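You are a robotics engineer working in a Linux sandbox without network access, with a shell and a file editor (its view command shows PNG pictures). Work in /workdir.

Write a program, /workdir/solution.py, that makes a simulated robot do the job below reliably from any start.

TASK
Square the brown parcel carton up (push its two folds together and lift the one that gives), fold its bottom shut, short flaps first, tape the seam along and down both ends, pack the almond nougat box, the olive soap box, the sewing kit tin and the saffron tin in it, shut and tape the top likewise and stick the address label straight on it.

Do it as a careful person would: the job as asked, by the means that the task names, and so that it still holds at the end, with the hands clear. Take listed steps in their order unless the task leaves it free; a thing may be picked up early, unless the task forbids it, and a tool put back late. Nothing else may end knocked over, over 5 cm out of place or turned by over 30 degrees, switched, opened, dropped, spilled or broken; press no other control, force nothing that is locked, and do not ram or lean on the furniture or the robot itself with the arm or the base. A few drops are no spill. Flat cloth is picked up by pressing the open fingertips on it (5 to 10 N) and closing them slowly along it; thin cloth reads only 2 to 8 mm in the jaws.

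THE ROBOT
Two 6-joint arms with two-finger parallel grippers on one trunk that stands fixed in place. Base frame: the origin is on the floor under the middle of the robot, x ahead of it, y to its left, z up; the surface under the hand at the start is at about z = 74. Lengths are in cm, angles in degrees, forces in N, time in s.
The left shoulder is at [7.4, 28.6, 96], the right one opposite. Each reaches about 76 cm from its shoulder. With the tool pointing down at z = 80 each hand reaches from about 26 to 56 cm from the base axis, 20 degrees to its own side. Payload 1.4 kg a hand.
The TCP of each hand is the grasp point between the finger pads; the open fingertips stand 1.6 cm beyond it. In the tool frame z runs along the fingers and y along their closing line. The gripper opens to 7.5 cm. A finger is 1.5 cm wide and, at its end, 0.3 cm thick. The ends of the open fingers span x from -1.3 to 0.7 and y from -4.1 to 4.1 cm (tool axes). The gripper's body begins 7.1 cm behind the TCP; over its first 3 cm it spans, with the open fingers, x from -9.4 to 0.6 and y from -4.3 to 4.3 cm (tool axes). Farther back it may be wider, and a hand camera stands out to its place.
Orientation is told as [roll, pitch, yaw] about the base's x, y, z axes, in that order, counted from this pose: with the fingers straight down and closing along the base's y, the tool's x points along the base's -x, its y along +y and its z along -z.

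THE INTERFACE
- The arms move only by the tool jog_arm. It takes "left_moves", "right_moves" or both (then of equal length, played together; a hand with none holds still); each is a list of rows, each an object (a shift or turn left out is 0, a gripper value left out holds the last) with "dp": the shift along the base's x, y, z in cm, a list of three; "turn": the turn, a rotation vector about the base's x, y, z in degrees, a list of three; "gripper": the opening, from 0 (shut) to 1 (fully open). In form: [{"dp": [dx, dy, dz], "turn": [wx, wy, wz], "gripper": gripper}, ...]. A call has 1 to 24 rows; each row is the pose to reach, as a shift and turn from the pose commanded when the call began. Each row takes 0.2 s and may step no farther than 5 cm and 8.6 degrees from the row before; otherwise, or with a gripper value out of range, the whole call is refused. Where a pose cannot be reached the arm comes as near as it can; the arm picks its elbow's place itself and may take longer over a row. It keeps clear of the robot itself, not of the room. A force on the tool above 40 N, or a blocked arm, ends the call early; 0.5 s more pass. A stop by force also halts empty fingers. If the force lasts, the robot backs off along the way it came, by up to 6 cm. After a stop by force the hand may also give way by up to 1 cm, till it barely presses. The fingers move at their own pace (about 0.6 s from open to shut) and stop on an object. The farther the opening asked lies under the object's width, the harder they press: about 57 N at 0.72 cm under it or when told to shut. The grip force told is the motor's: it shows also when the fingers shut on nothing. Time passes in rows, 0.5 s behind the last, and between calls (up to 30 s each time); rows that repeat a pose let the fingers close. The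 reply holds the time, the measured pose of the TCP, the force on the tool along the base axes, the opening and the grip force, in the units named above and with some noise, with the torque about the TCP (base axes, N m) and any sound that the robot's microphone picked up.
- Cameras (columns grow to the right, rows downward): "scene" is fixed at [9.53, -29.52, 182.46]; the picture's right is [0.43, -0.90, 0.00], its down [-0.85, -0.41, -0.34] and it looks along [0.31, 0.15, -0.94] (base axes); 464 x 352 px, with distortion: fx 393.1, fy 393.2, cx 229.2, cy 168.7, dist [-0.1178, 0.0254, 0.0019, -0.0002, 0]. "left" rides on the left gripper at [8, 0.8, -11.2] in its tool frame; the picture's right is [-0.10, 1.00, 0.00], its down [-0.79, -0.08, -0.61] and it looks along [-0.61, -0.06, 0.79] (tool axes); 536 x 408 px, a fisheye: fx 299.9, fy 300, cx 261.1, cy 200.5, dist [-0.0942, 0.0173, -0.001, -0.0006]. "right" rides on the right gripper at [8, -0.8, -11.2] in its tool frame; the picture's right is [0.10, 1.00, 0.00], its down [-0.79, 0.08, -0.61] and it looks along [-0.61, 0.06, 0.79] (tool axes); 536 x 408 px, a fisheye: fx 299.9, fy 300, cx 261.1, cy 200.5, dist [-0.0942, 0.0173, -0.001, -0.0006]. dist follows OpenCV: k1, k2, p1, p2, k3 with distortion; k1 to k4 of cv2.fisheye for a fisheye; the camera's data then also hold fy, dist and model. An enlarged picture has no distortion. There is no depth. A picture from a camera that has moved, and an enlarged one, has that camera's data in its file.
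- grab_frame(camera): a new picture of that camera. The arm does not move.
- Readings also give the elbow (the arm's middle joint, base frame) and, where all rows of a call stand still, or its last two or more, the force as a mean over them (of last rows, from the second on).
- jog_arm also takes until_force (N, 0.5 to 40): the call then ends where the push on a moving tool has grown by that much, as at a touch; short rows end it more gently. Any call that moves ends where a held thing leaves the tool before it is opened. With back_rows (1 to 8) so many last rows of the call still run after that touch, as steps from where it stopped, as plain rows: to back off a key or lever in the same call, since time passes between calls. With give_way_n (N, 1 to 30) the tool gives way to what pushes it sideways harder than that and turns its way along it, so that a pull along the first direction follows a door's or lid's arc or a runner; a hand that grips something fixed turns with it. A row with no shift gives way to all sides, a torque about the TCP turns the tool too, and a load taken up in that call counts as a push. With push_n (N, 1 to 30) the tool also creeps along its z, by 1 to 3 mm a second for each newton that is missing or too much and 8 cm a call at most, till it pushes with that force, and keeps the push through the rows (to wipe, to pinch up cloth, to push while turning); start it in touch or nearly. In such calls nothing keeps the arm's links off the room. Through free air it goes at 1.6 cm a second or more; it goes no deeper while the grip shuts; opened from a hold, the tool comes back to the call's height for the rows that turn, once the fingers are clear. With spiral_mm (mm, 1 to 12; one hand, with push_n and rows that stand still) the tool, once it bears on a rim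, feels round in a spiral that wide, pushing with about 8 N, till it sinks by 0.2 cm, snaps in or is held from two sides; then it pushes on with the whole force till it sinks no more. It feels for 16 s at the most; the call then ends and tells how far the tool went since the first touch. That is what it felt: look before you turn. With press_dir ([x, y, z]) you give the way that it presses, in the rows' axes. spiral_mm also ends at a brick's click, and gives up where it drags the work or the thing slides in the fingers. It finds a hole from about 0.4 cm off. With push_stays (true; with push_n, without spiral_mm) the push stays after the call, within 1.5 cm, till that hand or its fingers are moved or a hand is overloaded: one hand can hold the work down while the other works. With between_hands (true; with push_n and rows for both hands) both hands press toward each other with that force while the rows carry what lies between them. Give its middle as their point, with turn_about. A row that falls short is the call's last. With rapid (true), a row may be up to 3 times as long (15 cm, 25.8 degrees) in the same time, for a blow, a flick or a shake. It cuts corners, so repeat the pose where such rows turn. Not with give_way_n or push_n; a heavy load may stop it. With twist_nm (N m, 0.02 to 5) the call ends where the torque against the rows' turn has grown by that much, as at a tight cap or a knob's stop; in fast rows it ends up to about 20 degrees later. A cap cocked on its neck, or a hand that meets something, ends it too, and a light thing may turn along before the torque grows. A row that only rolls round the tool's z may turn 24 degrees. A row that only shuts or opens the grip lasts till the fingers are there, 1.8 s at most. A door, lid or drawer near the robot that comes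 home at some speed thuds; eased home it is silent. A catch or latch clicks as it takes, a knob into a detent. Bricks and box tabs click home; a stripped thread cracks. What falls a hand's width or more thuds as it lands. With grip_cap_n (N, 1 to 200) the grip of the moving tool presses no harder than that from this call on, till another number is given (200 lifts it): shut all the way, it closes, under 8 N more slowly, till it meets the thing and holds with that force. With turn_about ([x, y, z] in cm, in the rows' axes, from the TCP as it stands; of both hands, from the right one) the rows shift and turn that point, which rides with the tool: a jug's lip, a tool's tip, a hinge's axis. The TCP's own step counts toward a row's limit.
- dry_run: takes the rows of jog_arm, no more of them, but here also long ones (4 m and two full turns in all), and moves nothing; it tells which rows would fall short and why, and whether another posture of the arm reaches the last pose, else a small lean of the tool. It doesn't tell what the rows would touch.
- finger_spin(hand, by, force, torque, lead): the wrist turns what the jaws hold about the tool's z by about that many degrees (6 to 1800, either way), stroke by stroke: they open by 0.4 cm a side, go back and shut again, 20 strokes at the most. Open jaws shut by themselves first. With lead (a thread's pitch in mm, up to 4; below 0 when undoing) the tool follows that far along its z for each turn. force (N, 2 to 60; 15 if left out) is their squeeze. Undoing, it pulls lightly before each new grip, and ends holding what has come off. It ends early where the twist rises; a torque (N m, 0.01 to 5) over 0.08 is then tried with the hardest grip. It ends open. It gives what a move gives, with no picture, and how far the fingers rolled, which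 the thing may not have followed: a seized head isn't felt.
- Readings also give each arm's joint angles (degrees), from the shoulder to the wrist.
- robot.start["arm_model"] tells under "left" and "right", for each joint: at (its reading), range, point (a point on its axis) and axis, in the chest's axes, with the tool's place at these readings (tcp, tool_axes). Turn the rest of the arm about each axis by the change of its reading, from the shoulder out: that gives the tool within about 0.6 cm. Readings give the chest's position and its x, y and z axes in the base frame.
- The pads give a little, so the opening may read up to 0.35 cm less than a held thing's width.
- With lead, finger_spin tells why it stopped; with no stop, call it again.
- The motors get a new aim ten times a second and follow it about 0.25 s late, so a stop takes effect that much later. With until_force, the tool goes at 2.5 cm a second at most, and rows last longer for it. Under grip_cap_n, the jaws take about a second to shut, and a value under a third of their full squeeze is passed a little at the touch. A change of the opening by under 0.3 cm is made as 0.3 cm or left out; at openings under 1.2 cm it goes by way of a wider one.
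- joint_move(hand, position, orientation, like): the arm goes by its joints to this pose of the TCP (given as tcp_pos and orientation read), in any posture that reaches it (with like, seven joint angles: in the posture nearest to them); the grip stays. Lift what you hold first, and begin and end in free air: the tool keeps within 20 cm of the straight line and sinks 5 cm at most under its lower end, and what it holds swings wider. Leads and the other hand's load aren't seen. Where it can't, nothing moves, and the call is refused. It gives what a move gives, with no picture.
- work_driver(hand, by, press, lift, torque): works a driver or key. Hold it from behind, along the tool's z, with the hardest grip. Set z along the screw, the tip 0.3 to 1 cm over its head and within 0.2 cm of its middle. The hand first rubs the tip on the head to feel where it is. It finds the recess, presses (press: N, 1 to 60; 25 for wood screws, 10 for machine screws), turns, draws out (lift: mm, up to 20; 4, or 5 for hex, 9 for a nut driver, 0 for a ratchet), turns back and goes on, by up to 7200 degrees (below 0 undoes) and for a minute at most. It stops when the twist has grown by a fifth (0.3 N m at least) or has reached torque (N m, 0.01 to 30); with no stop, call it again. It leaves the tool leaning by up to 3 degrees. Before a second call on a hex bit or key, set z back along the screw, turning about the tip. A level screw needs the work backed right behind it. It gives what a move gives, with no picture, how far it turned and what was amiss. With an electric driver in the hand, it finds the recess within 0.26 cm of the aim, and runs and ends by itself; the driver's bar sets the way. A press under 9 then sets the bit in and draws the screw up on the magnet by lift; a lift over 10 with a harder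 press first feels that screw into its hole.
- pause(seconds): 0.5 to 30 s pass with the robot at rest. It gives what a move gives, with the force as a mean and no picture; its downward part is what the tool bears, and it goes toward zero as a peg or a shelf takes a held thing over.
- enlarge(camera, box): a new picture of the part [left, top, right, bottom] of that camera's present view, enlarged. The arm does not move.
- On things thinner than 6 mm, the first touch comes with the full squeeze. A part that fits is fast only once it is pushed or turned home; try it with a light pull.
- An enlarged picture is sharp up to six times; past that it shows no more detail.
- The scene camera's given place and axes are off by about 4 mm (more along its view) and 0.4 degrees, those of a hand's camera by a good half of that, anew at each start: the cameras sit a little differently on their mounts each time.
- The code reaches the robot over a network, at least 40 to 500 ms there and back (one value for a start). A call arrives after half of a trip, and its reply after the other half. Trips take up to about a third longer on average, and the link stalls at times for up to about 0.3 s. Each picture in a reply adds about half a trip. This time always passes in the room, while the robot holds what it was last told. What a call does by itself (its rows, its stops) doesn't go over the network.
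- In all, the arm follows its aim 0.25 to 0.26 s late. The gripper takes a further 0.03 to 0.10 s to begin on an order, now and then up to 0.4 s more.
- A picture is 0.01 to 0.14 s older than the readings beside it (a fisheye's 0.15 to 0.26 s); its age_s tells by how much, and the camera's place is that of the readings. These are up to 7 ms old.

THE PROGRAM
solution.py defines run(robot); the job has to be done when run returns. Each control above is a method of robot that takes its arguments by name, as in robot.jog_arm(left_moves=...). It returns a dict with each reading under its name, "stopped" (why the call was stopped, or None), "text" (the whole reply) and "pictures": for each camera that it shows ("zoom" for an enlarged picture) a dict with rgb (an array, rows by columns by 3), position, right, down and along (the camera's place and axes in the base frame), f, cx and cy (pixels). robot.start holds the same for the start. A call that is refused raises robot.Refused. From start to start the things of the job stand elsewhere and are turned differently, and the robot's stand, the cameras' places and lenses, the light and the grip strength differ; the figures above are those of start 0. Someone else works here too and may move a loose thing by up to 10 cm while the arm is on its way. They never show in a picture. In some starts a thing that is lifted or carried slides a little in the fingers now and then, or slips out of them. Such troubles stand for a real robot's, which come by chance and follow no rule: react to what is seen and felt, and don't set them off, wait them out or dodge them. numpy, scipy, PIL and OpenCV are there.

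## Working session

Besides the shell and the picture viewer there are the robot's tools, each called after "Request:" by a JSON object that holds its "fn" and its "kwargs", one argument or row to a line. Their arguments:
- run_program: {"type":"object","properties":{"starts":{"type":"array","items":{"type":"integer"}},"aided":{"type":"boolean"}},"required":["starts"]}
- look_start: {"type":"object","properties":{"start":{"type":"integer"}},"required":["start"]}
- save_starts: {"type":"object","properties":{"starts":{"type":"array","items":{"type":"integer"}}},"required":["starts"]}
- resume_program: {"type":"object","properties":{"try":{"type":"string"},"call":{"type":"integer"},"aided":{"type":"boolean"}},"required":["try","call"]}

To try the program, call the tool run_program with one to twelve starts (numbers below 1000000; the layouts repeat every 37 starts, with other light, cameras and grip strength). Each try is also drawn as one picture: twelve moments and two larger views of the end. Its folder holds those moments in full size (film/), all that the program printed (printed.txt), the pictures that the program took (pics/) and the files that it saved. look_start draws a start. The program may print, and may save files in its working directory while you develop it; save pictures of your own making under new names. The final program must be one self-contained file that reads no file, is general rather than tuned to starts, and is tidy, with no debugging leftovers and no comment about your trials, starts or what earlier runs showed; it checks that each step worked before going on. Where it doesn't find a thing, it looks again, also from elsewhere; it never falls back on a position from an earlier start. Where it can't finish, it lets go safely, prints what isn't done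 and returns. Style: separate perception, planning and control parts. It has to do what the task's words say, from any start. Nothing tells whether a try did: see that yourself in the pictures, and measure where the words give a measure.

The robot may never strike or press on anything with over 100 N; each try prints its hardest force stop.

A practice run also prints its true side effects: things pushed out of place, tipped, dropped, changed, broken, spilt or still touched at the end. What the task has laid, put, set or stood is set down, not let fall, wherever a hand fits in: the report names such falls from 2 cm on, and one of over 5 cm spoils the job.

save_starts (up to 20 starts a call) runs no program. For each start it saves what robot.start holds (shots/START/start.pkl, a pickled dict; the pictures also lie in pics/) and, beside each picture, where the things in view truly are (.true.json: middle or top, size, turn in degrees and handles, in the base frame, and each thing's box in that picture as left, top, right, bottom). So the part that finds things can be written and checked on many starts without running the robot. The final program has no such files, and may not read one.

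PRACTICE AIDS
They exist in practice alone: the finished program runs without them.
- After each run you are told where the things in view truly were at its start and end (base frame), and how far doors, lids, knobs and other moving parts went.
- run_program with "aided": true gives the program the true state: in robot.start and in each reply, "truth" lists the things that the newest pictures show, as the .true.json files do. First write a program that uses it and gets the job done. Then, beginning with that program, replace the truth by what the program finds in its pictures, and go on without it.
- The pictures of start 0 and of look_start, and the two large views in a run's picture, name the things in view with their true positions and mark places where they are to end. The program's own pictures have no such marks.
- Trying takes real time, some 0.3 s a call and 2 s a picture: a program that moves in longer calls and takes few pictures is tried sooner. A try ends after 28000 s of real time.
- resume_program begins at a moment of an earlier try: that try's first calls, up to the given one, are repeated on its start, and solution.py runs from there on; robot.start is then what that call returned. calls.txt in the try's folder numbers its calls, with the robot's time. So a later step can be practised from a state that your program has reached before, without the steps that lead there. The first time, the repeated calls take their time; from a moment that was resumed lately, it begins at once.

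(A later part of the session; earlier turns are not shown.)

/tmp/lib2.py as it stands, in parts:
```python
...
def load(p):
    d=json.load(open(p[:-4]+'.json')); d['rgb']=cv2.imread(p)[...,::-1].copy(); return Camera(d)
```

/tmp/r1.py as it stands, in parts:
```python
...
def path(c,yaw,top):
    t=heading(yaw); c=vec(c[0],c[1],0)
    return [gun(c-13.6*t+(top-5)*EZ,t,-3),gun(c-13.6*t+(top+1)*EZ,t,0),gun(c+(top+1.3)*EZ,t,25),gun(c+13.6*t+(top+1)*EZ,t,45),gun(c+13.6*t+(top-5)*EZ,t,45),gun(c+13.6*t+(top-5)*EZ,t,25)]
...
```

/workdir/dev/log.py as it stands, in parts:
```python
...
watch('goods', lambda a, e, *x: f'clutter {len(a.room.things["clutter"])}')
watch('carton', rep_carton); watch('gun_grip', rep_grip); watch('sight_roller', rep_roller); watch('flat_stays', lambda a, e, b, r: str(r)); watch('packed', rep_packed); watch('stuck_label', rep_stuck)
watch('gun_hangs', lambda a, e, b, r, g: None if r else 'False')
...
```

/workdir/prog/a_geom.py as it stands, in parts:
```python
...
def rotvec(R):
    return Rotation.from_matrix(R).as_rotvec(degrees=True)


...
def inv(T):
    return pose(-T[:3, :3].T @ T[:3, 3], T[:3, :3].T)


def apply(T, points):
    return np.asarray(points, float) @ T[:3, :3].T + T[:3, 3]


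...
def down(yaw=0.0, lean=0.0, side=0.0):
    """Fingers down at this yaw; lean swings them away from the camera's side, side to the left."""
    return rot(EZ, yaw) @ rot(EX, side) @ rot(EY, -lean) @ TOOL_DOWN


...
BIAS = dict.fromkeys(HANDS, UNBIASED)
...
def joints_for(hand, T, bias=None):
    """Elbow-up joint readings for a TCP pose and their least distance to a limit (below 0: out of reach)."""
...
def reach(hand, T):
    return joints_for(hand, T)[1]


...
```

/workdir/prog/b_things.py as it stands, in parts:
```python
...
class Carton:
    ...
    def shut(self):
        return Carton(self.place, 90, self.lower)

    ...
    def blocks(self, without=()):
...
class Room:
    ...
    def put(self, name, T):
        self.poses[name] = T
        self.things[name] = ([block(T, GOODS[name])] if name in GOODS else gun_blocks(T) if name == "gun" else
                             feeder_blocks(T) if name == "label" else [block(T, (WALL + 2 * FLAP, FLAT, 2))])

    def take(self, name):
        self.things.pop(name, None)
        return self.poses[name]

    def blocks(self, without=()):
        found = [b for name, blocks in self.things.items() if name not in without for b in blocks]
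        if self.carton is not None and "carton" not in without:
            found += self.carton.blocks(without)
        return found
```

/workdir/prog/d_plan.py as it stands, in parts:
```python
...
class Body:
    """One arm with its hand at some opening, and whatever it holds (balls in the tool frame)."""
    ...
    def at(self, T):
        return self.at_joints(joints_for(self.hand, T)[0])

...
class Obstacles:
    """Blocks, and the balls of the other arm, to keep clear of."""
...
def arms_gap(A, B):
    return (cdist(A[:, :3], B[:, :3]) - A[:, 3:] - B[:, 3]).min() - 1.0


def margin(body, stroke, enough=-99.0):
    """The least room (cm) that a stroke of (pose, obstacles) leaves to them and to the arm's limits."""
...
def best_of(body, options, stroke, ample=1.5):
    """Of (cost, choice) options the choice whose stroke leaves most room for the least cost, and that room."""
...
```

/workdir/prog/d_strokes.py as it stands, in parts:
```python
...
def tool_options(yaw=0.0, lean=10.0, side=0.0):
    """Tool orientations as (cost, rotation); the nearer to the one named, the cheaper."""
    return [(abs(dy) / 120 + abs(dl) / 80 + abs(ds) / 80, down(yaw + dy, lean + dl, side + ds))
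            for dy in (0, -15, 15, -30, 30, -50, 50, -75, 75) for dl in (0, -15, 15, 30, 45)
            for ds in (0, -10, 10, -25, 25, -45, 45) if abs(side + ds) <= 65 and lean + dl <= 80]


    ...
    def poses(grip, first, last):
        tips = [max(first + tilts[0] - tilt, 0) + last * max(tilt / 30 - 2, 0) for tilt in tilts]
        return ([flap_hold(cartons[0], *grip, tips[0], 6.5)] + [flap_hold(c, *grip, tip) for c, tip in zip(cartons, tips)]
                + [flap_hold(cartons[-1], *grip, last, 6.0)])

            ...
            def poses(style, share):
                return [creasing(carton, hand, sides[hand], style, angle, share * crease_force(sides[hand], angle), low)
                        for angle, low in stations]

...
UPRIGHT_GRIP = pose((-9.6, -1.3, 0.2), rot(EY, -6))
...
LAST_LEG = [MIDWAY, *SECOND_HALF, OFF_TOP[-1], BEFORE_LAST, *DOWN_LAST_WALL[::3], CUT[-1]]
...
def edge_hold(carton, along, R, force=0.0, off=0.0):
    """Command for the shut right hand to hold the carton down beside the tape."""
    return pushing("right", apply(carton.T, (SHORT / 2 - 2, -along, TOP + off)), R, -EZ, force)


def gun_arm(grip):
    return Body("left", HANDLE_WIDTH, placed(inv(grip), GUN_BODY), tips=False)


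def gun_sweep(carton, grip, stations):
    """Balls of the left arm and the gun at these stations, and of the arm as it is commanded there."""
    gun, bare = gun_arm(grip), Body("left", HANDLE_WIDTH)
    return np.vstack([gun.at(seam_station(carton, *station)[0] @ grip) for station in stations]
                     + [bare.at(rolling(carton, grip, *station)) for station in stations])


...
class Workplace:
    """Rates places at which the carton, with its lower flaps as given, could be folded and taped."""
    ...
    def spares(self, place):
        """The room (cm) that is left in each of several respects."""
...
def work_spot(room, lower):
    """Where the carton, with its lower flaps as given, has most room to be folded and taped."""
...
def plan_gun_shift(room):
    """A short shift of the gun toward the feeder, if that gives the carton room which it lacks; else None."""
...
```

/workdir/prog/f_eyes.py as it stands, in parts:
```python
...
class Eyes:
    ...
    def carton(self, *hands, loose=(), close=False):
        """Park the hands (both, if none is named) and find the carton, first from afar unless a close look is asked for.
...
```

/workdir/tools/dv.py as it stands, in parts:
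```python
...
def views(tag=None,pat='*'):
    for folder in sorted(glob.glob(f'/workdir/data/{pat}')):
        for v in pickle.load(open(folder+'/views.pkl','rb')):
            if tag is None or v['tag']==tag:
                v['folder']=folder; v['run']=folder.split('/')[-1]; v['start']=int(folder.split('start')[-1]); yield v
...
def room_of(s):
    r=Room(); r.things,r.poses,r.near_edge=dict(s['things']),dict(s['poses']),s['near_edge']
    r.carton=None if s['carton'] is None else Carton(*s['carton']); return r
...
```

View /workdir/v/m.png

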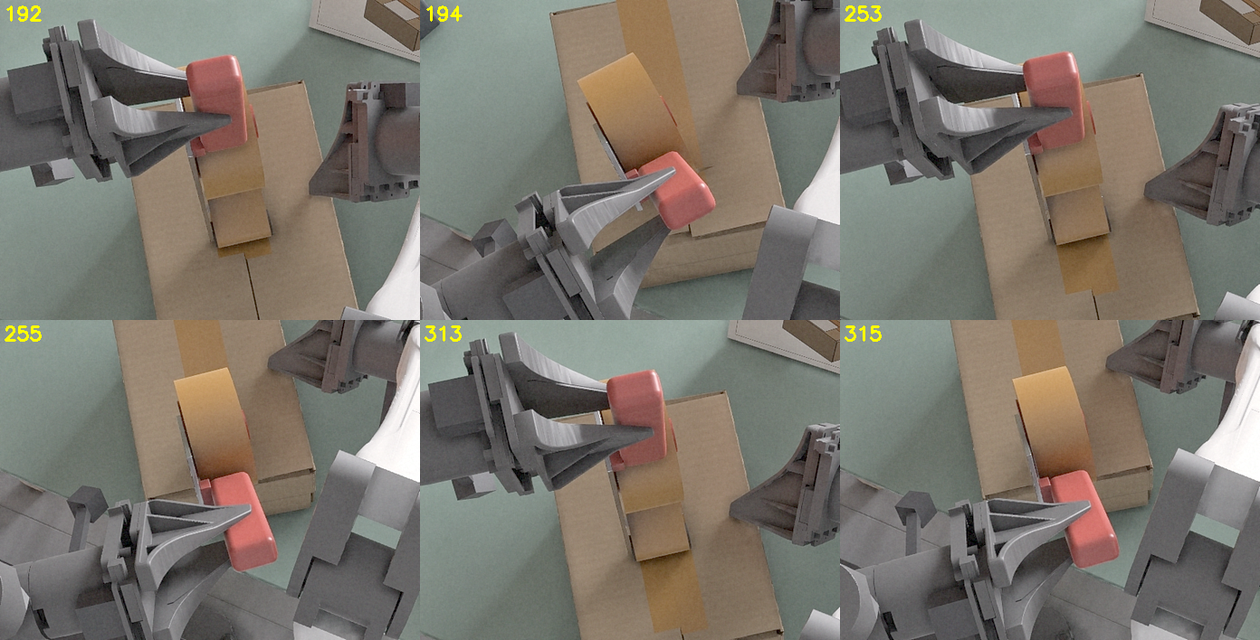

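```bash
cd /workdir && export OMP_NUM_THREADS=1 OPENBLAS_NUM_THREADS=1 && cat /tmp/g1.py; cat tools/lib.py | cut -c1-220 | head -40; cat > /tmp/t3.py <<'EOF'
exec(open('/workdir/tools/dv.py').read())
run='145_start31'
V=list(views('sight_roller',run)); BIAS.update(V[0]['before']['bias'])
room=room_of(V[0]['room']); print(room.carton.place, room.near_edge, room.gun_home[:3,3], room.poses['label'][:3,3], room.things['leaflet'][0][0][:3,3],room.things['leaflet'][0][1])
room.put('gun',room.gun_home)
W=Workplace(room,0); s=work_spot(room,0); print(s,np.round(list(W.spares(s)),1)); print(np.round(list(W.spares(room.carton.place)),1))
print('shift',plan_gun_shift(room))
room.take('gun')
for v in V[1::5]:
    grip=v['args'][0]; carton=room.carton.shut()
    last=Obstacles(room.blocks(("carton",)), gun_sweep(carton, grip, LAST_LEG))
    options = [(cost + abs(along) / 12, (along, R)) for along in (0, -4, 4, 7) for cost, R in tool_options(20, 20, 45)]
    c,m=best_of(Body("right"), options, lambda hold: [(edge_hold(carton, *hold, force, off), last) for force, off in ((0, 3), (0, 0), (12, 0))])
    print(v['n'],c[0],c[1][:,2].round(2),round(m,1))
EOF
python3 /tmp/t3.py; sed -n '/^def tool_options/,/^def /p' prog/d_strokes.py
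```

```text
exec(open('/workdir/tools/lib.py').read())
import time
for s in map(int,sys.argv[1:]):
    room=layout(s); g=room.poses['gun']; l=room.poses['label']
    t0=time.time(); sh=plan_gun_shift(room); dt=time.time()-t0
    out=f'{s} gun{np.round(g[:2,3]).astype(int)} shift {None if sh is None else round(sh[1],1)} {dt:.0f}s'
    if sh is not None: room.put('gun',shifted(g,sh))
    for lower in (0,90):
        p=work_spot(room,lower); sp=np.array(list(Workplace(room,lower).spares(p)))
        out+=f' | {p[:3].astype(int)} min {sp.min():.1f}@{sp.argmin()}'
    print(out,flush=True)
import pickle,json,glob,sys,os
for f in ('a_geom','b_things','c_see','d_plan','d_strokes','e_control','f_eyes','g_job'):
    if os.path.exists(f'/workdir/prog/{f}.py'): exec(compile(open(f'/workdir/prog/{f}.py').read(),f'/workdir/prog/{f}.py','exec'))
np.set_printoptions(suppress=True, linewidth=200, precision=2)
def truth1(s,pat='*'):
    T={}
    for f in sorted(glob.glob(f'/workdir/shots/{s}/pics/{pat}.true.json')):
        d=json.load(open(f)); d=d if isinstance(d,list) else d.get('things',d)
        T.update({t['name'].replace('brown parcel carton ',''):t for t in d})
    return T
def truth(s):
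    T={}
    if s%37==3: T['red tape gun']=dict(centre=[55.,32.5,76.9],yaw=0.)
    for k in range(s%37,200,37): T.update(truth1(k))
    T.update(truth1(s))
    return T
def start_of(s): return pickle.load(open(f'/workdir/shots/{s}/start.pkl','rb'))
def scene_of(s): return Camera(start_of(s)['pictures']['scene'])
BOUNDS={22:(17,47,57,14),10:(21,58,64.7,17),15:(19,48,60,14),35:(30,63,75,27)}
def bounds(s): return BOUNDS.get(s%37) or pickle.load(open(f'/workdir/prog/bounds/b{s%37}.pkl','rb'))
def layout(s,room=None):
    T=truth(s); room=room or Room(); room.near_edge,left,foot,end=bounds(s)
    g=T['red tape gun']; l=T['address label']; c=T['inside']; yaw=c['yaw']+90
    room.put('flat',level(*(np.r_[c['top'][:2],74]+4.5*heading(yaw)-8.5*heading(yaw+90)),yaw))
    room.put('gun',level(*g['centre'],g['yaw'])); room.put('label',level(*l['centre'],l['yaw']+90))
    room.things.update(wall=[span((-40,left+.5,60),(120,90,170))],leaflet=leaflet_blocks(foot,end))
    room.things['rest']=[block(level(*t['centre'],t['yaw']),t['size']) for k,t in T.items() if 'size' in t and 'centre' in t and t['centre'][1]<-20 and k not in GOODS and 'leaflet' not in k and t['centre'][2]<85]
    for k in GOODS: room.put(k,level(*T[k]['centre'],T[k]['yaw']))
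    return room
def why(body,q,room,without=(),balls=None):
    lim=np.minimum(q-JOINT_LOW,JOINT_HIGH-q); B=body.at_joints(q); T=arm_frames(body.hand,q)[-1]; out=[]
    items=[(k,b) for k,bs in room.things.items() if k not in without for b in bs]+([(f'c{i}',b) for i,b in enumerate(room.carton.blocks(without))] if room.carton is not None and 'carton' not in without else [])
    g,k,b=min(((Obstacles([b]).gap(B),k,b) for k,b in items),key=lambda e:e[0]); o=Obstacles([b]); i=np.argmin([o.gap(B[i:i+1]) for i in range(len(B))])
    return f'{g:.1f} {k}{np.round(apply(inv(T),B[i,:3])).astype(int).tolist()}'.replace(', ',',')
def tool_options(yaw=0.0, lean=10.0, side=0.0):
    """Tool orientations as (cost, rotation); the nearer to the one named, the cheaper."""
    return [(abs(dy) / 120 + abs(dl) / 80 + abs(ds) / 80, down(yaw + dy, lean + dl, side + ds))
            for dy in (0, -15, 15, -30, 30, -50, 50, -75, 75) for dl in (0, -15, 15, 30, 45)
            for ds in (0, -10, 10, -25, 25, -45, 45) if abs(side + ds) <= 65 and lean + dl <= 80]


CAMERA_PLACE = vec(8, 0, -11.2)


def viewing(target, distance, bearing, pitch, pan=0.0):Traceback (most recent call last):
  File "/tmp/t3.py", line 4, in <module>
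    room=room_of(V[0]['room']); print(room.carton.place, room.near_edge, room.gun_home[:3,3], room.poses['label'][:3,3], room.things['leaflet'][0][0][:3,3],room.things['leaflet'][0][1])
                                                                         ~~~~~~~~~~~~~^^^^^^
TypeError: 'NoneType' object is not subscriptable
```

```bash
cd /workdir && export OMP_NUM_THREADS=1 OPENBLAS_NUM_THREADS=1 && sed -i "s/r.near_edge=dict(s\['things'\]),dict(s\['poses'\]),s\['near_edge'\]/&; r.gun_home=s.get('gun_home')/" tools/dv.py && python3 /tmp/t3.py; (python3 /tmp/g1.py $(seq 0 18) > /tmp/o1.txt &  python3 /tmp/g1.py $(seq 19 36) > /tmp/o2.txt; wait); cat /tmp/o1.txt /tmp/o2.txt
```

```text
[ 42.    -7.3  -54.25  90.  ] 25.900000000000023 [52.47 16.05 76.9 ] [41.32 34.3  81.5 ] [ 83.65 -49.95  84.5 ] [ 5.   50.   15.75]
[ 42.  -7. -55.  90.] [ 1.3  4.4  6.2  5.2  9.2  1.4  2.3  1.8 18.4  1.9 15.   1.8 13.5  5.2 19.3  1. ]
[ 1.3  5.   7.   5.2 10.1  2.   3.1  1.9 18.6  1.9 15.2  1.7 13.7  5.2 18.5  0.6]
shift None
180 0 [-0.08  0.81 -0.58] -1.6
240 0 [-0.08  0.81 -0.58] -1.6
301 0 [-0.08  0.81 -0.58] -1.6
0 gun[45 27] shift None 0s | [ 42   2 -49] min 2.0@15 | [ 42   3 -46] min 1.8@16
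1 gun[47 22] shift None 1s | [ 42  -1 -52] min 1.4@0 | [ 42  -1 -52] min 1.6@16
2 gun[44 36] shift None 0s | [ 42   2 -49] min 2.0@15 | [ 42   3 -46] min 1.8@16
3 gun[55 32] shift None 0s | [ 44   3 -49] min 1.7@15 | [ 44   2 -49] min 2.1@16
4 gun[40 15] shift 2.5 26s | [ 39  -4 -52] min -0.1@15 | [ 37  -2 -49] min -1.2@11
5 gun[51 30] shift None 0s | [ 42   2 -49] min 2.0@15 | [ 42   3 -46] min 1.8@16
6 gun[48 22] shift None 1s | [ 42  -1 -52] min 1.9@0 | [ 42  -1 -52] min 1.6@16
7 gun[49 26] shift None 0s | [ 42   2 -49] min 2.0@15 | [ 42   2 -49] min 2.3@16
8 gun[55 18] shift None 9s | [ 43  -6 -55] min 1.2@15 | [ 43  -5 -58] min 1.0@16
9 gun[48 20] shift None 1s | [ 42  -3 -55] min 1.8@0 | [ 42  -2 -55] min 1.9@16
10 gun[42 32] shift None 0s | [ 42   2 -49] min 2.0@15 | [ 42   3 -46] min 1.8@16
11 gun[47 16] shift 1.6 20s | [ 43  -7 -55] min 1.0@15 | [ 42  -4 -58] min 1.6@16
12 gun[45 21] shift 1.6 14s | [ 42  -1 -52] min 1.9@0 | [ 42   1 -46] min 0.7@16
13 gun[41 31] shift None 6s | [ 40   4 -46] min 1.5@11 | [ 39   8 -37] min 1.0@16
14 gun[45 37] shift None 2s | [ 42   5 -46] min 1.6@1 | [ 40   7 -43] min 1.5@3
15 gun[43 22] shift None 2s | [ 42  -1 -52] min 1.4@0 | [ 41   1 -49] min 1.1@0
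16 gun[46 31] shift None 0s | [ 42   2 -49] min 2.0@15 | [ 42   3 -46] min 1.8@16
17 gun[60 19] shift None 16s | [ 43  -5 -55] min 1.4@5 | [ 45  -3 -55] min 1.1@0
18 gun[39 32] shift None 1s | [ 42   2 -49] min 2.0@15 | [ 41   5 -43] min 1.6@1
19 gun[40 31] shift None 0s | [ 42   3 -49] min 1.7@3 | [ 42   5 -43] min 1.5@15
20 gun[43 31] shift None 5s | [ 41   5 -46] min 1.6@1 | [ 39   4 -40] min 0.9@16
21 gun[52 26] shift None 0s | [ 42   2 -49] min 1.7@0 | [ 42   2 -49] min 1.7@0
22 gun[36 22] shift None 7s | [ 40   1 -49] min 0.9@0 | [ 40   1 -46] min 0.9@16
23 gun[52 27] shift None 0s | [ 42   2 -49] min 2.0@15 | [ 42   3 -46] min 1.8@16
24 gun[46 31] shift None 3s | [ 42   2 -49] min 1.7@1 | [ 40   6 -40] min 1.4@16
25 gun[43 26] shift None 0s | [ 42   2 -49] min 2.0@15 | [ 42   3 -46] min 1.8@16
26 gun[41 22] shift None 1s | [ 42   0 -52] min 2.2@0 | [ 42   0 -52] min 2.2@16
27 gun[44 22] shift None 1s | [ 42  -2 -55] min 2.2@0 | [ 42   0 -52] min 2.1@0
28 gun[54 27] shift None 0s | [ 44   3 -49] min 1.7@15 | [ 44   2 -49] min 1.6@1
29 gun[46 16] shift 2.5 15s | [ 43  -5 -55] min 1.4@5 | [ 42  -2 -55] min 1.2@1
30 gun[54 26] shift None 0s | [ 44   2 -52] min 2.0@5 | [ 44   2 -49] min 2.1@16
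31 gun[52 16] shift None 10s | [ 43  -7 -55] min 1.0@15 | [ 41  -6 -61] min 0.9@0
32 gun[45 26] shift None 6s | [ 42   2 -49] min 1.7@1 | [ 39   2 -46] min 0.7@11
33 gun[39 32] shift None 1s | [ 42   2 -49] min 2.0@15 | [ 41   5 -43] min 1.5@1
34 gun[38 27] shift None 2s | [ 42   4 -46] min 1.4@15 | [ 40   5 -43] min 1.7@3
35 gun[66 38] shift None 0s | [ 43   2 -49] min 1.7@15 | [ 43   3 -46] min 1.7@16
36 gun[46 16] shift None 11s | [ 43  -7 -55] min 0.9@0 | [ 41  -4 -61] min 1.2@0
```

```bash
cd /workdir && export OMP_NUM_THREADS=1 OPENBLAS_NUM_THREADS=1 && cat > /tmp/t4.py <<'EOF'
exec(open('/workdir/tools/dv.py').read())
run='145_start31'
V=list(views('sight_roller',run)); BIAS.update(V[0]['before']['bias'])
room=room_of(V[0]['room']); carton=room.carton.shut()
for grip in (UPRIGHT_GRIP,V[0]['args'][0],V[3]['args'][0],V[8]['args'][0]):
    print('grip',grip[:3,3],rotvec(grip[:3,:3]))
    for hold in ((-4, down(35, 25, 65)), (4, down(35, 25, 65)), (7, down(35, 40, 45)),(0,down(20,20,55))):
        for f,o in ((0,0),(12,0)):
            T=edge_hold(carton,*hold,f,o); R=Body('right').at(T)
            print(hold[0],f,'reach',round(reach('right',T)),joints_for('right',T)[0].round(),np.round([arms_gap(gun_sweep(carton,grip,[st]),R) for st in LAST_LEG],1))
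    if grip is not UPRIGHT_GRIP and grip is not V[0]['args'][0]: break
grip=V[3]['args'][0]
last=Obstacles(room.blocks(("carton",)), gun_sweep(carton, grip, LAST_LEG))
res=[]
for along in (-10,-7,-4,0,4,7,10):
  for yaw in range(-60,120,15):
    for lean in range(-10,85,15):
      for side in (0,20,35,45,55,65,75):
        R=down(yaw,lean,side)
        if R[2,2]>-0.2: continue
        m=margin(Body('right'),[(edge_hold(carton,along,R,f,o),last) for f,o in ((0,3),(0,0),(12,0))],-2)
        res.append((round(m,1),along,yaw,lean,side,tuple(R[:,2].round(2))))
res.sort(reverse=True)
for r in res[:15]: print(r)
EOF
python3 /tmp/t4.py
```

```text
grip [-9.6 -1.3  0.2] [ 0. -6.  0.]
-4 0 reach -14 [  5.  77.  15. 102.  23. -21.] [4.1 5.3 1.9 0.9 1.1 1.  1.2 0.8 1.1]
-4 12 reach -10 [  5.  81.  15.  98.  34. -23.] [9.6 8.6 2.  1.2 1.5 1.2 1.2 1.3 1.4]
4 0 reach -5 [ -0.  55.  57.  93.  24. -33.] [ 7.7  4.7  2.9  2.   2.1  0.6  0.3 -0.3  3.2]
4 12 reach 2 [ -0.  58.  59.  86.  34. -36.] [12.  10.   3.4  2.7  2.5  1.   0.7 -0.   3.3]
7 0 reach 34 [ -1.  20. 105.  41.  36. -10.] [ 9.9  5.2  1.9 -0.3 -1.4 -0.1  0.   0.7  4.3]
7 12 reach 43 [ -1.  23. 107.  42.  45. -13.] [13.3  8.8  1.2 -0.6 -1.6 -0.8 -0.6  0.2  4. ]
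0 0 reach 28 [ 4. 43. 71. 60. 34. -2.] [ 5.5  4.5 -0.3 -0.2 -0.2 -1.8 -2.2 -2.   1.6]
0 12 reach 28 [ 4. 46. 73. 60. 44. -4.] [10.2  7.   0.6  0.1  0.1 -1.5 -1.7 -1.8  1.5]
grip [-10.29  -1.3    0.2 ] [ 0.  -8.4  0. ]
-4 0 reach -14 [  5.  77.  15. 102.  23. -21.] [4.1 5.3 1.9 0.9 1.1 1.  1.2 0.8 1.1]
-4 12 reach -10 [  5.  81.  15.  98.  34. -23.] [9.6 8.6 2.  1.2 1.5 1.2 1.2 1.3 1.4]
4 0 reach -5 [ -0.  55.  57.  93.  24. -33.] [ 7.7  4.7  2.8  2.2  2.1  0.6  0.3 -0.3  3.2]
4 12 reach 2 [ -0.  58.  59.  86.  34. -36.] [12.  10.   3.3  2.9  2.5  1.   0.7 -0.   3.3]
7 0 reach 34 [ -1.  20. 105.  41.  36. -10.] [ 9.9  5.2  1.9 -0.3 -1.8 -0.1  0.   0.7  4.3]
7 12 reach 43 [ -1.  23. 107.  42.  45. -13.] [13.3  8.8  1.2 -0.6 -1.8 -0.8 -0.6  0.2  4. ]
0 0 reach 28 [ 4. 43. 71. 60. 34. -2.] [ 5.5  4.5 -0.3 -0.2 -0.2 -1.8 -2.2 -2.   1.6]
0 12 reach 28 [ 4. 46. 73. 60. 44. -4.] [10.2  7.   0.6 -0.   0.1 -1.5 -1.7 -1.8  1.5]
grip [-9.82 -1.07  0.19] [ 0.    2.45 -0.  ]
-4 0 reach -14 [  5.  77.  15. 102.  23. -21.] [4.1 5.3 1.9 0.9 1.1 1.  1.2 0.8 1.1]
-4 12 reach -10 [  5.  81.  15.  98.  34. -23.] [9.6 8.6 2.  1.2 1.5 1.2 1.2 1.3 1.4]
4 0 reach -5 [ -0.  55.  57.  93.  24. -33.] [ 7.7  4.7  2.7  2.3  2.1  0.6  0.3 -0.3  3.2]
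4 12 reach 2 [ -0.  58.  59.  86.  34. -36.] [12.  10.   3.4  2.9  2.5  1.   0.7 -0.   3.3]
7 0 reach 34 [ -1.  20. 105.  41.  36. -10.] [ 9.9  5.2  1.9 -0.3 -1.4 -0.1  0.   0.7  4.3]
7 12 reach 43 [ -1.  23. 107.  42.  45. -13.] [13.3  8.8  1.2 -0.6 -1.8 -0.8 -0.6  0.2  4. ]
0 0 reach 28 [ 4. 43. 71. 60. 34. -2.] [ 5.5  4.5 -0.3 -0.1 -0.2 -1.8 -2.2 -2.   1.6]
0 12 reach 28 [ 4. 46. 73. 60. 44. -4.] [10.2  7.   0.6  0.2  0.1 -1.5 -1.7 -1.8  1.5]
(np.float64(-0.2), 10, 60, 65, 55, (np.float64(0.15), np.float64(0.96), np.float64(-0.24)))
(np.float64(-0.2), 10, 45, 50, 55, (np.float64(0.17), np.float64(0.91), np.float64(-0.37)))
(np.float64(-0.2), 10, 30, 35, 75, (np.float64(0.1), np.float64(0.97), np.float64(-0.21)))
(np.float64(-0.2), 10, 15, 20, 75, (np.float64(0.1), np.float64(0.97), np.float64(-0.24)))
(np.float64(-0.2), 10, 0, 5, 75, (np.float64(0.09), np.float64(0.96), np.float64(-0.26)))
(np.float64(-0.2), 10, -15, -10, 75, (np.float64(0.08), np.float64(0.96), np.float64(-0.25)))
(np.float64(-0.3), 10, 60, 65, 45, (np.float64(0.19), np.float64(0.93), np.float64(-0.3)))
(np.float64(-0.3), 10, 45, 50, 65, (np.float64(0.13), np.float64(0.95), np.float64(-0.27)))
(np.float64(-0.4), 10, 30, 35, 55, (np.float64(0.16), np.float64(0.87), np.float64(-0.47)))
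(np.float64(-0.5), 10, 30, 35, 65, (np.float64(0.13), np.float64(0.93), np.float64(-0.35)))
(np.float64(-0.6), 10, 15, 20, 65, (np.float64(0.11), np.float64(0.91), np.float64(-0.4)))
(np.float64(-0.6), 10, 15, 20, 55, (np.float64(0.13), np.float64(0.83), np.float64(-0.54)))
(np.float64(-0.6), 10, 0, 5, 65, (np.float64(0.09), np.float64(0.9), np.float64(-0.42)))
(np.float64(-0.6), 10, -15, -10, 65, (np.float64(0.06), np.float64(0.91), np.float64(-0.42)))
(np.float64(-0.7), 10, 75, 65, 20, (np.float64(0.09), np.float64(0.91), np.float64(-0.4)))
```

```bash
cd /workdir && export OMP_NUM_THREADS=1 OPENBLAS_NUM_THREADS=1 && cat > /tmp/t5.py <<'EOF'
exec(open('/workdir/tools/dv.py').read())
import itertools
for run in sorted(set(v['run'] for v in views('sight_roller','14*'))|set(v['run'] for v in views('sight_roller','138*'))):
    if not os.path.exists(f'/workdir/runs/{run}/trace.pkl'): continue
    TR=pickle.load(open(f'/workdir/runs/{run}/trace.pkl','rb'))
    V=[v for v in views('sight_roller',run) if len(v['args'])>2]
    for v in V[2::3]:
        BIAS.update(v['before']['bias']); room=room_of(v['room']); carton=room.carton; grip=v['args'][0]
        es=[e for e in TR if v['n']-2<=e['n']<=v['n']+9 and 'withdraw' not in e['phase']]
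        gaps=[(arms_gap(gun_arm(grip).at(e['at']['left']),Body('right').at(e['at']['right'])),np.linalg.norm((e['at']['left']-e['aim']['left'])[:2,3])) for e in es]
        R=es[0]['at']['right']
        m=arms_gap(gun_sweep(carton,grip,LAST_LEG),Body('right').at(R))
        print(run,v['n'],carton.place[:3].round(),carton.lower,'along',round(-apply(inv(carton.T),apply(R,(0,0,1.6)))[1]),R[:3,2].round(1),'plan',round(m,1),'gap',round(min(g for g,_ in gaps),1),'lag',round(max(l for _,l in gaps),1))
EOF
python3 /tmp/t5.py
```

```text
138_start35 177 [ 43.   3. -50.] 0.0 along 2 [ 0.4  0.3 -0.9] plan -4.5 gap 1.7 lag 2.8
138_start35 378 [ 43.   3. -50.] 90 along 3 [ 0.4  0.3 -0.9] plan -5.4 gap 4.4 lag 2.9
138_start35 392 [ 43.   3. -50.] 90 along 3 [ 0.1  0.8 -0.6] plan 2.4 gap 1.1 lag 2.7
138_start47 187 [ 42.   2. -47.] 0.0 along 2 [ 0.4  0.3 -0.9] plan -4.7 gap 0.5 lag 3.2
138_start47 383 [ 41.   5. -48.] 90 along 4 [ 0.3  0.3 -0.9] plan -5.3 gap 5.4 lag 3.2
138_start47 397 [ 41.   5. -48.] 90 along 0 [ 0.1  0.8 -0.6] plan 2.7 gap 1.2 lag 3.0
138_start47 446 [ 41.   5. -49.] 90 along 6 [ 0.3  0.3 -0.9] plan -5.6 gap 5.1 lag 3.5
138_start47 461 [ 41.   5. -49.] 90 along 0 [ 0.1  0.7 -0.7] plan 2.2 gap 1.4 lag 3.3
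138_start47 519 [ 41.   5. -49.] 90 along 3 [ 0.4  0.3 -0.9] plan -4.7 gap 1.7 lag 3.3
138_start52 185 [ 41.  -0. -52.] 0.0 along 2 [ 0.4  0.3 -0.9] plan -4.5 gap 1.1 lag 2.8
138_start52 376 [ 39.  -3. -52.] 90 along 4 [ 0.4  0.3 -0.9] plan -5.6 gap 5.0 lag 3.3
138_start52 390 [ 39.  -3. -52.] 90 along 0 [ 0.1  0.8 -0.6] plan 0.8 gap 0.2 lag 1.1
138_start54 174 [ 44.  -5. -55.] 0.0 along 3 [ 0.4  0.3 -0.9] plan -4.8 gap 0.7 lag 2.8
138_start54 368 [ 43.  -5. -60.] 90 along 4 [ 0.4  0.2 -0.9] plan -5.5 gap 10.3 lag 3.4
138_start54 383 [ 43.  -5. -60.] 90 along 0 [ 0.1  0.8 -0.6] plan 2.3 gap 0.7 lag 2.6
142_start1 178 [ 43.  -2. -52.] 0.0 along 2 [ 0.4  0.3 -0.9] plan -4.7 gap 1.3 lag 3.0
142_start1 359 [ 41.  -1. -56.] 90 along 4 [ 0.4  0.2 -0.9] plan -5.3 gap 10.2 lag 2.8
142_start1 374 [ 41.  -1. -56.] 90 along 0 [ 0.1  0.7 -0.7] plan 2.3 gap 1.6 lag 2.5
142_start52 186 [ 41.  -1. -50.] 0.0 along 2 [ 0.4  0.3 -0.9] plan -4.6 gap 1.4 lag 2.9
142_start52 378 [ 38.  -2. -52.] 90 along 4 [ 0.4  0.3 -0.9] plan -5.7 gap 5.2 lag 3.5
142_start52 392 [ 38.  -2. -52.] 90 along 7 [ 0.1  0.8 -0.6] plan 1.4 gap 0.6 lag 3.2
142_start8 174 [ 43.  -5. -54.] 0.0 along 3 [ 0.4  0.3 -0.9] plan -4.8 gap -0.1 lag 2.9
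142_start8 422 [ 41.  -6. -60.] 90 along 4 [ 0.4  0.2 -0.9] plan -5.5 gap 5.0 lag 3.3
142_start8 436 [ 41.  -6. -60.] 90 along 7 [ 0.3  0.8 -0.5] plan 1.2 gap 0.9 lag 2.8
143_start11 195 [ 39.  -7. -58.] 0.0 along 2 [ 0.4  0.3 -0.9] plan -4.8 gap 0.7 lag 3.0
143_start11 381 [ 40.  -7. -61.] 90 along 4 [ 0.4  0.2 -0.9] plan -5.5 gap 5.4 lag 3.2
143_start11 395 [ 40.  -7. -61.] 90 along 0 [ 0.1  0.8 -0.6] plan 0.8 gap 0.8 lag 2.8
143_start11 446 [ 40.  -7. -61.] 90 along 6 [ 0.3  0.2 -0.9] plan -5.7 gap 4.8 lag 3.4
143_start11 459 [ 40.  -7. -61.] 90 along 0 [ 0.1  0.8 -0.6] plan 0.6 gap 0.7 lag 3.0
143_start29 179 [ 39.  -8. -60.] 0.0 along 3 [ 0.4  0.2 -0.9] plan -4.6 gap 1.0 lag 2.9
143_start29 400 [ 38.  -7. -55.] 90 along 4 [ 0.4  0.3 -0.9] plan -5.9 gap 5.2 lag 3.0
143_start29 414 [ 38.  -7. -55.] 90 along 0 [ 0.1  0.8 -0.6] plan -2.2 gap -1.2 lag 2.6
143_start29 481 [ 38.  -6. -55.] 90 along 6 [ 0.3  0.2 -0.9] plan -5.8 gap 4.8 lag 3.3
143_start29 494 [ 38.  -6. -55.] 90 along -1 [-0.4  0.7 -0.6] plan -1.7 gap -1.3 lag 2.8
143_start36 174 [ 39.  -7. -60.] 0.0 along 2 [ 0.4  0.3 -0.9] plan -4.6 gap 1.5 lag 2.8
143_start36 370 [ 39.  -7. -63.] 90 along 4 [ 0.4  0.2 -0.9] plan -5.7 gap 10.2 lag 3.2
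143_start36 385 [ 39.  -7. -63.] 90 along 0 [ 0.1  0.7 -0.7] plan 1.7 gap 1.3 lag 2.6
143_start41 268 [ 38.  -6. -57.] 0.0 along 3 [ 0.4  0.2 -0.9] plan -5.3 gap 5.2 lag 3.4
143_start41 282 [ 38.  -6. -57.] 0.0 along 0 [-0.2  0.8 -0.6] plan 1.4 gap 1.4 lag 0.8
143_start41 342 [ 38.  -6. -59.] 0.0 along 5 [ 0.3  0.2 -0.9] plan -5.6 gap 5.2 lag 3.2
143_start41 355 [ 38.  -6. -59.] 0.0 along 0 [-0.2  0.8 -0.6] plan 2.1 gap 1.9 lag 1.2
144_start47 187 [ 41.   3. -48.] 0.0 along 3 [ 0.4  0.3 -0.9] plan -5.1 gap 1.8 lag 2.9
144_start47 385 [ 42.   4. -49.] 90 along 4 [ 0.3  0.3 -0.9] plan -5.4 gap 5.2 lag 2.9
144_start47 399 [ 42.   4. -49.] 90 along 0 [ 0.1  0.7 -0.7] plan 1.7 gap 1.4 lag 2.9
144_start59 199 [ 39.   1. -46.] 0.0 along 2 [ 0.4  0.3 -0.9] plan -4.7 gap 0.8 lag 2.7
144_start59 430 [ 37.   0. -48.] 90 along 4 [ 0.3  0.3 -0.9] plan -5.5 gap 10.7 lag 3.0
144_start59 445 [ 37.   0. -48.] 90 along 7 [ 0.1  0.8 -0.6] plan 0.9 gap -0.1 lag 2.3
144_start59 500 [ 37.   1. -49.] 90 along 6 [ 0.3  0.3 -0.9] plan -5.5 gap 4.6 lag 2.5
144_start59 513 [ 37.   1. -49.] 90 along 4 [ 0.1  0.8 -0.6] plan 1.4 gap 0.7 lag 2.5
144_start59 584 [ 37.   1. -50.] 90 along 3 [ 0.4  0.3 -0.9] plan -4.7 gap 0.5 lag 2.5
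144_start59 645 [ 37.   0. -49.] 90 along 6 [ 0.3  0.3 -0.9] plan -5.5 gap 6.3 lag 2.7
144_start59 659 [ 37.   0. -49.] 90 along 7 [ 0.1  0.8 -0.6] plan 1.4 gap 0.6 lag 2.3
144_start66 198 [ 40.  -6. -56.] 0.0 along 2 [ 0.4  0.3 -0.9] plan -5.0 gap 0.4 lag 3.0
144_start66 389 [ 42.  -3. -54.] 90 along 4 [ 0.3  0.3 -0.9] plan -6.1 gap 5.4 lag 3.0
144_start66 403 [ 42.  -3. -54.] 90 along 7 [ 0.3  0.7 -0.6] plan 1.3 gap 0.5 lag 2.8
145_start31 190 [ 42.  -7. -54.] 0.0 along 3 [ 0.4  0.3 -0.9] plan -4.6 gap 1.1 lag 10.9
145_start31 237 [ 42.  -8. -53.] 0.0 along 5 [ 0.3  0.2 -0.9] plan -5.9 gap 11.1 lag 3.5
145_start31 253 [ 42.  -8. -53.] 0.0 along 0 [-0.   1.  -0.3] plan -1.7 gap 1.3 lag 4.8
145_start31 301 [ 42.  -8. -54.] 0.0 along 5 [ 0.3  0.2 -0.9] plan -5.9 gap 5.0 lag 3.8
145_start31 315 [ 42.  -8. -54.] 0.0 along 0 [-0.   1.  -0.3] plan -1.7 gap 1.2 lag 5.2
145_start49 199 [ 42.  -1. -52.] 0.0 along 2 [ 0.4  0.3 -0.9] plan -4.8 gap 1.9 lag 2.8
145_start49 398 [ 41.   1. -49.] 90 along 4 [ 0.3  0.3 -0.9] plan -5.4 gap 10.1 lag 2.7
145_start49 413 [ 41.   1. -49.] 90 along 0 [ 0.   0.8 -0.6] plan 1.2 gap 0.7 lag 2.6
145_start59 216 [ 39.   1. -46.] 0.0 along 2 [ 0.4  0.3 -0.9] plan -4.7 gap 0.7 lag 2.8
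145_start59 452 [ 37.   1. -50.] 90 along 4 [ 0.4  0.3 -0.9] plan -5.3 gap 10.8 lag 2.7
145_start59 467 [ 37.   1. -50.] 90 along 0 [ 0.1  0.8 -0.6] plan 1.5 gap 0.6 lag 2.2
```

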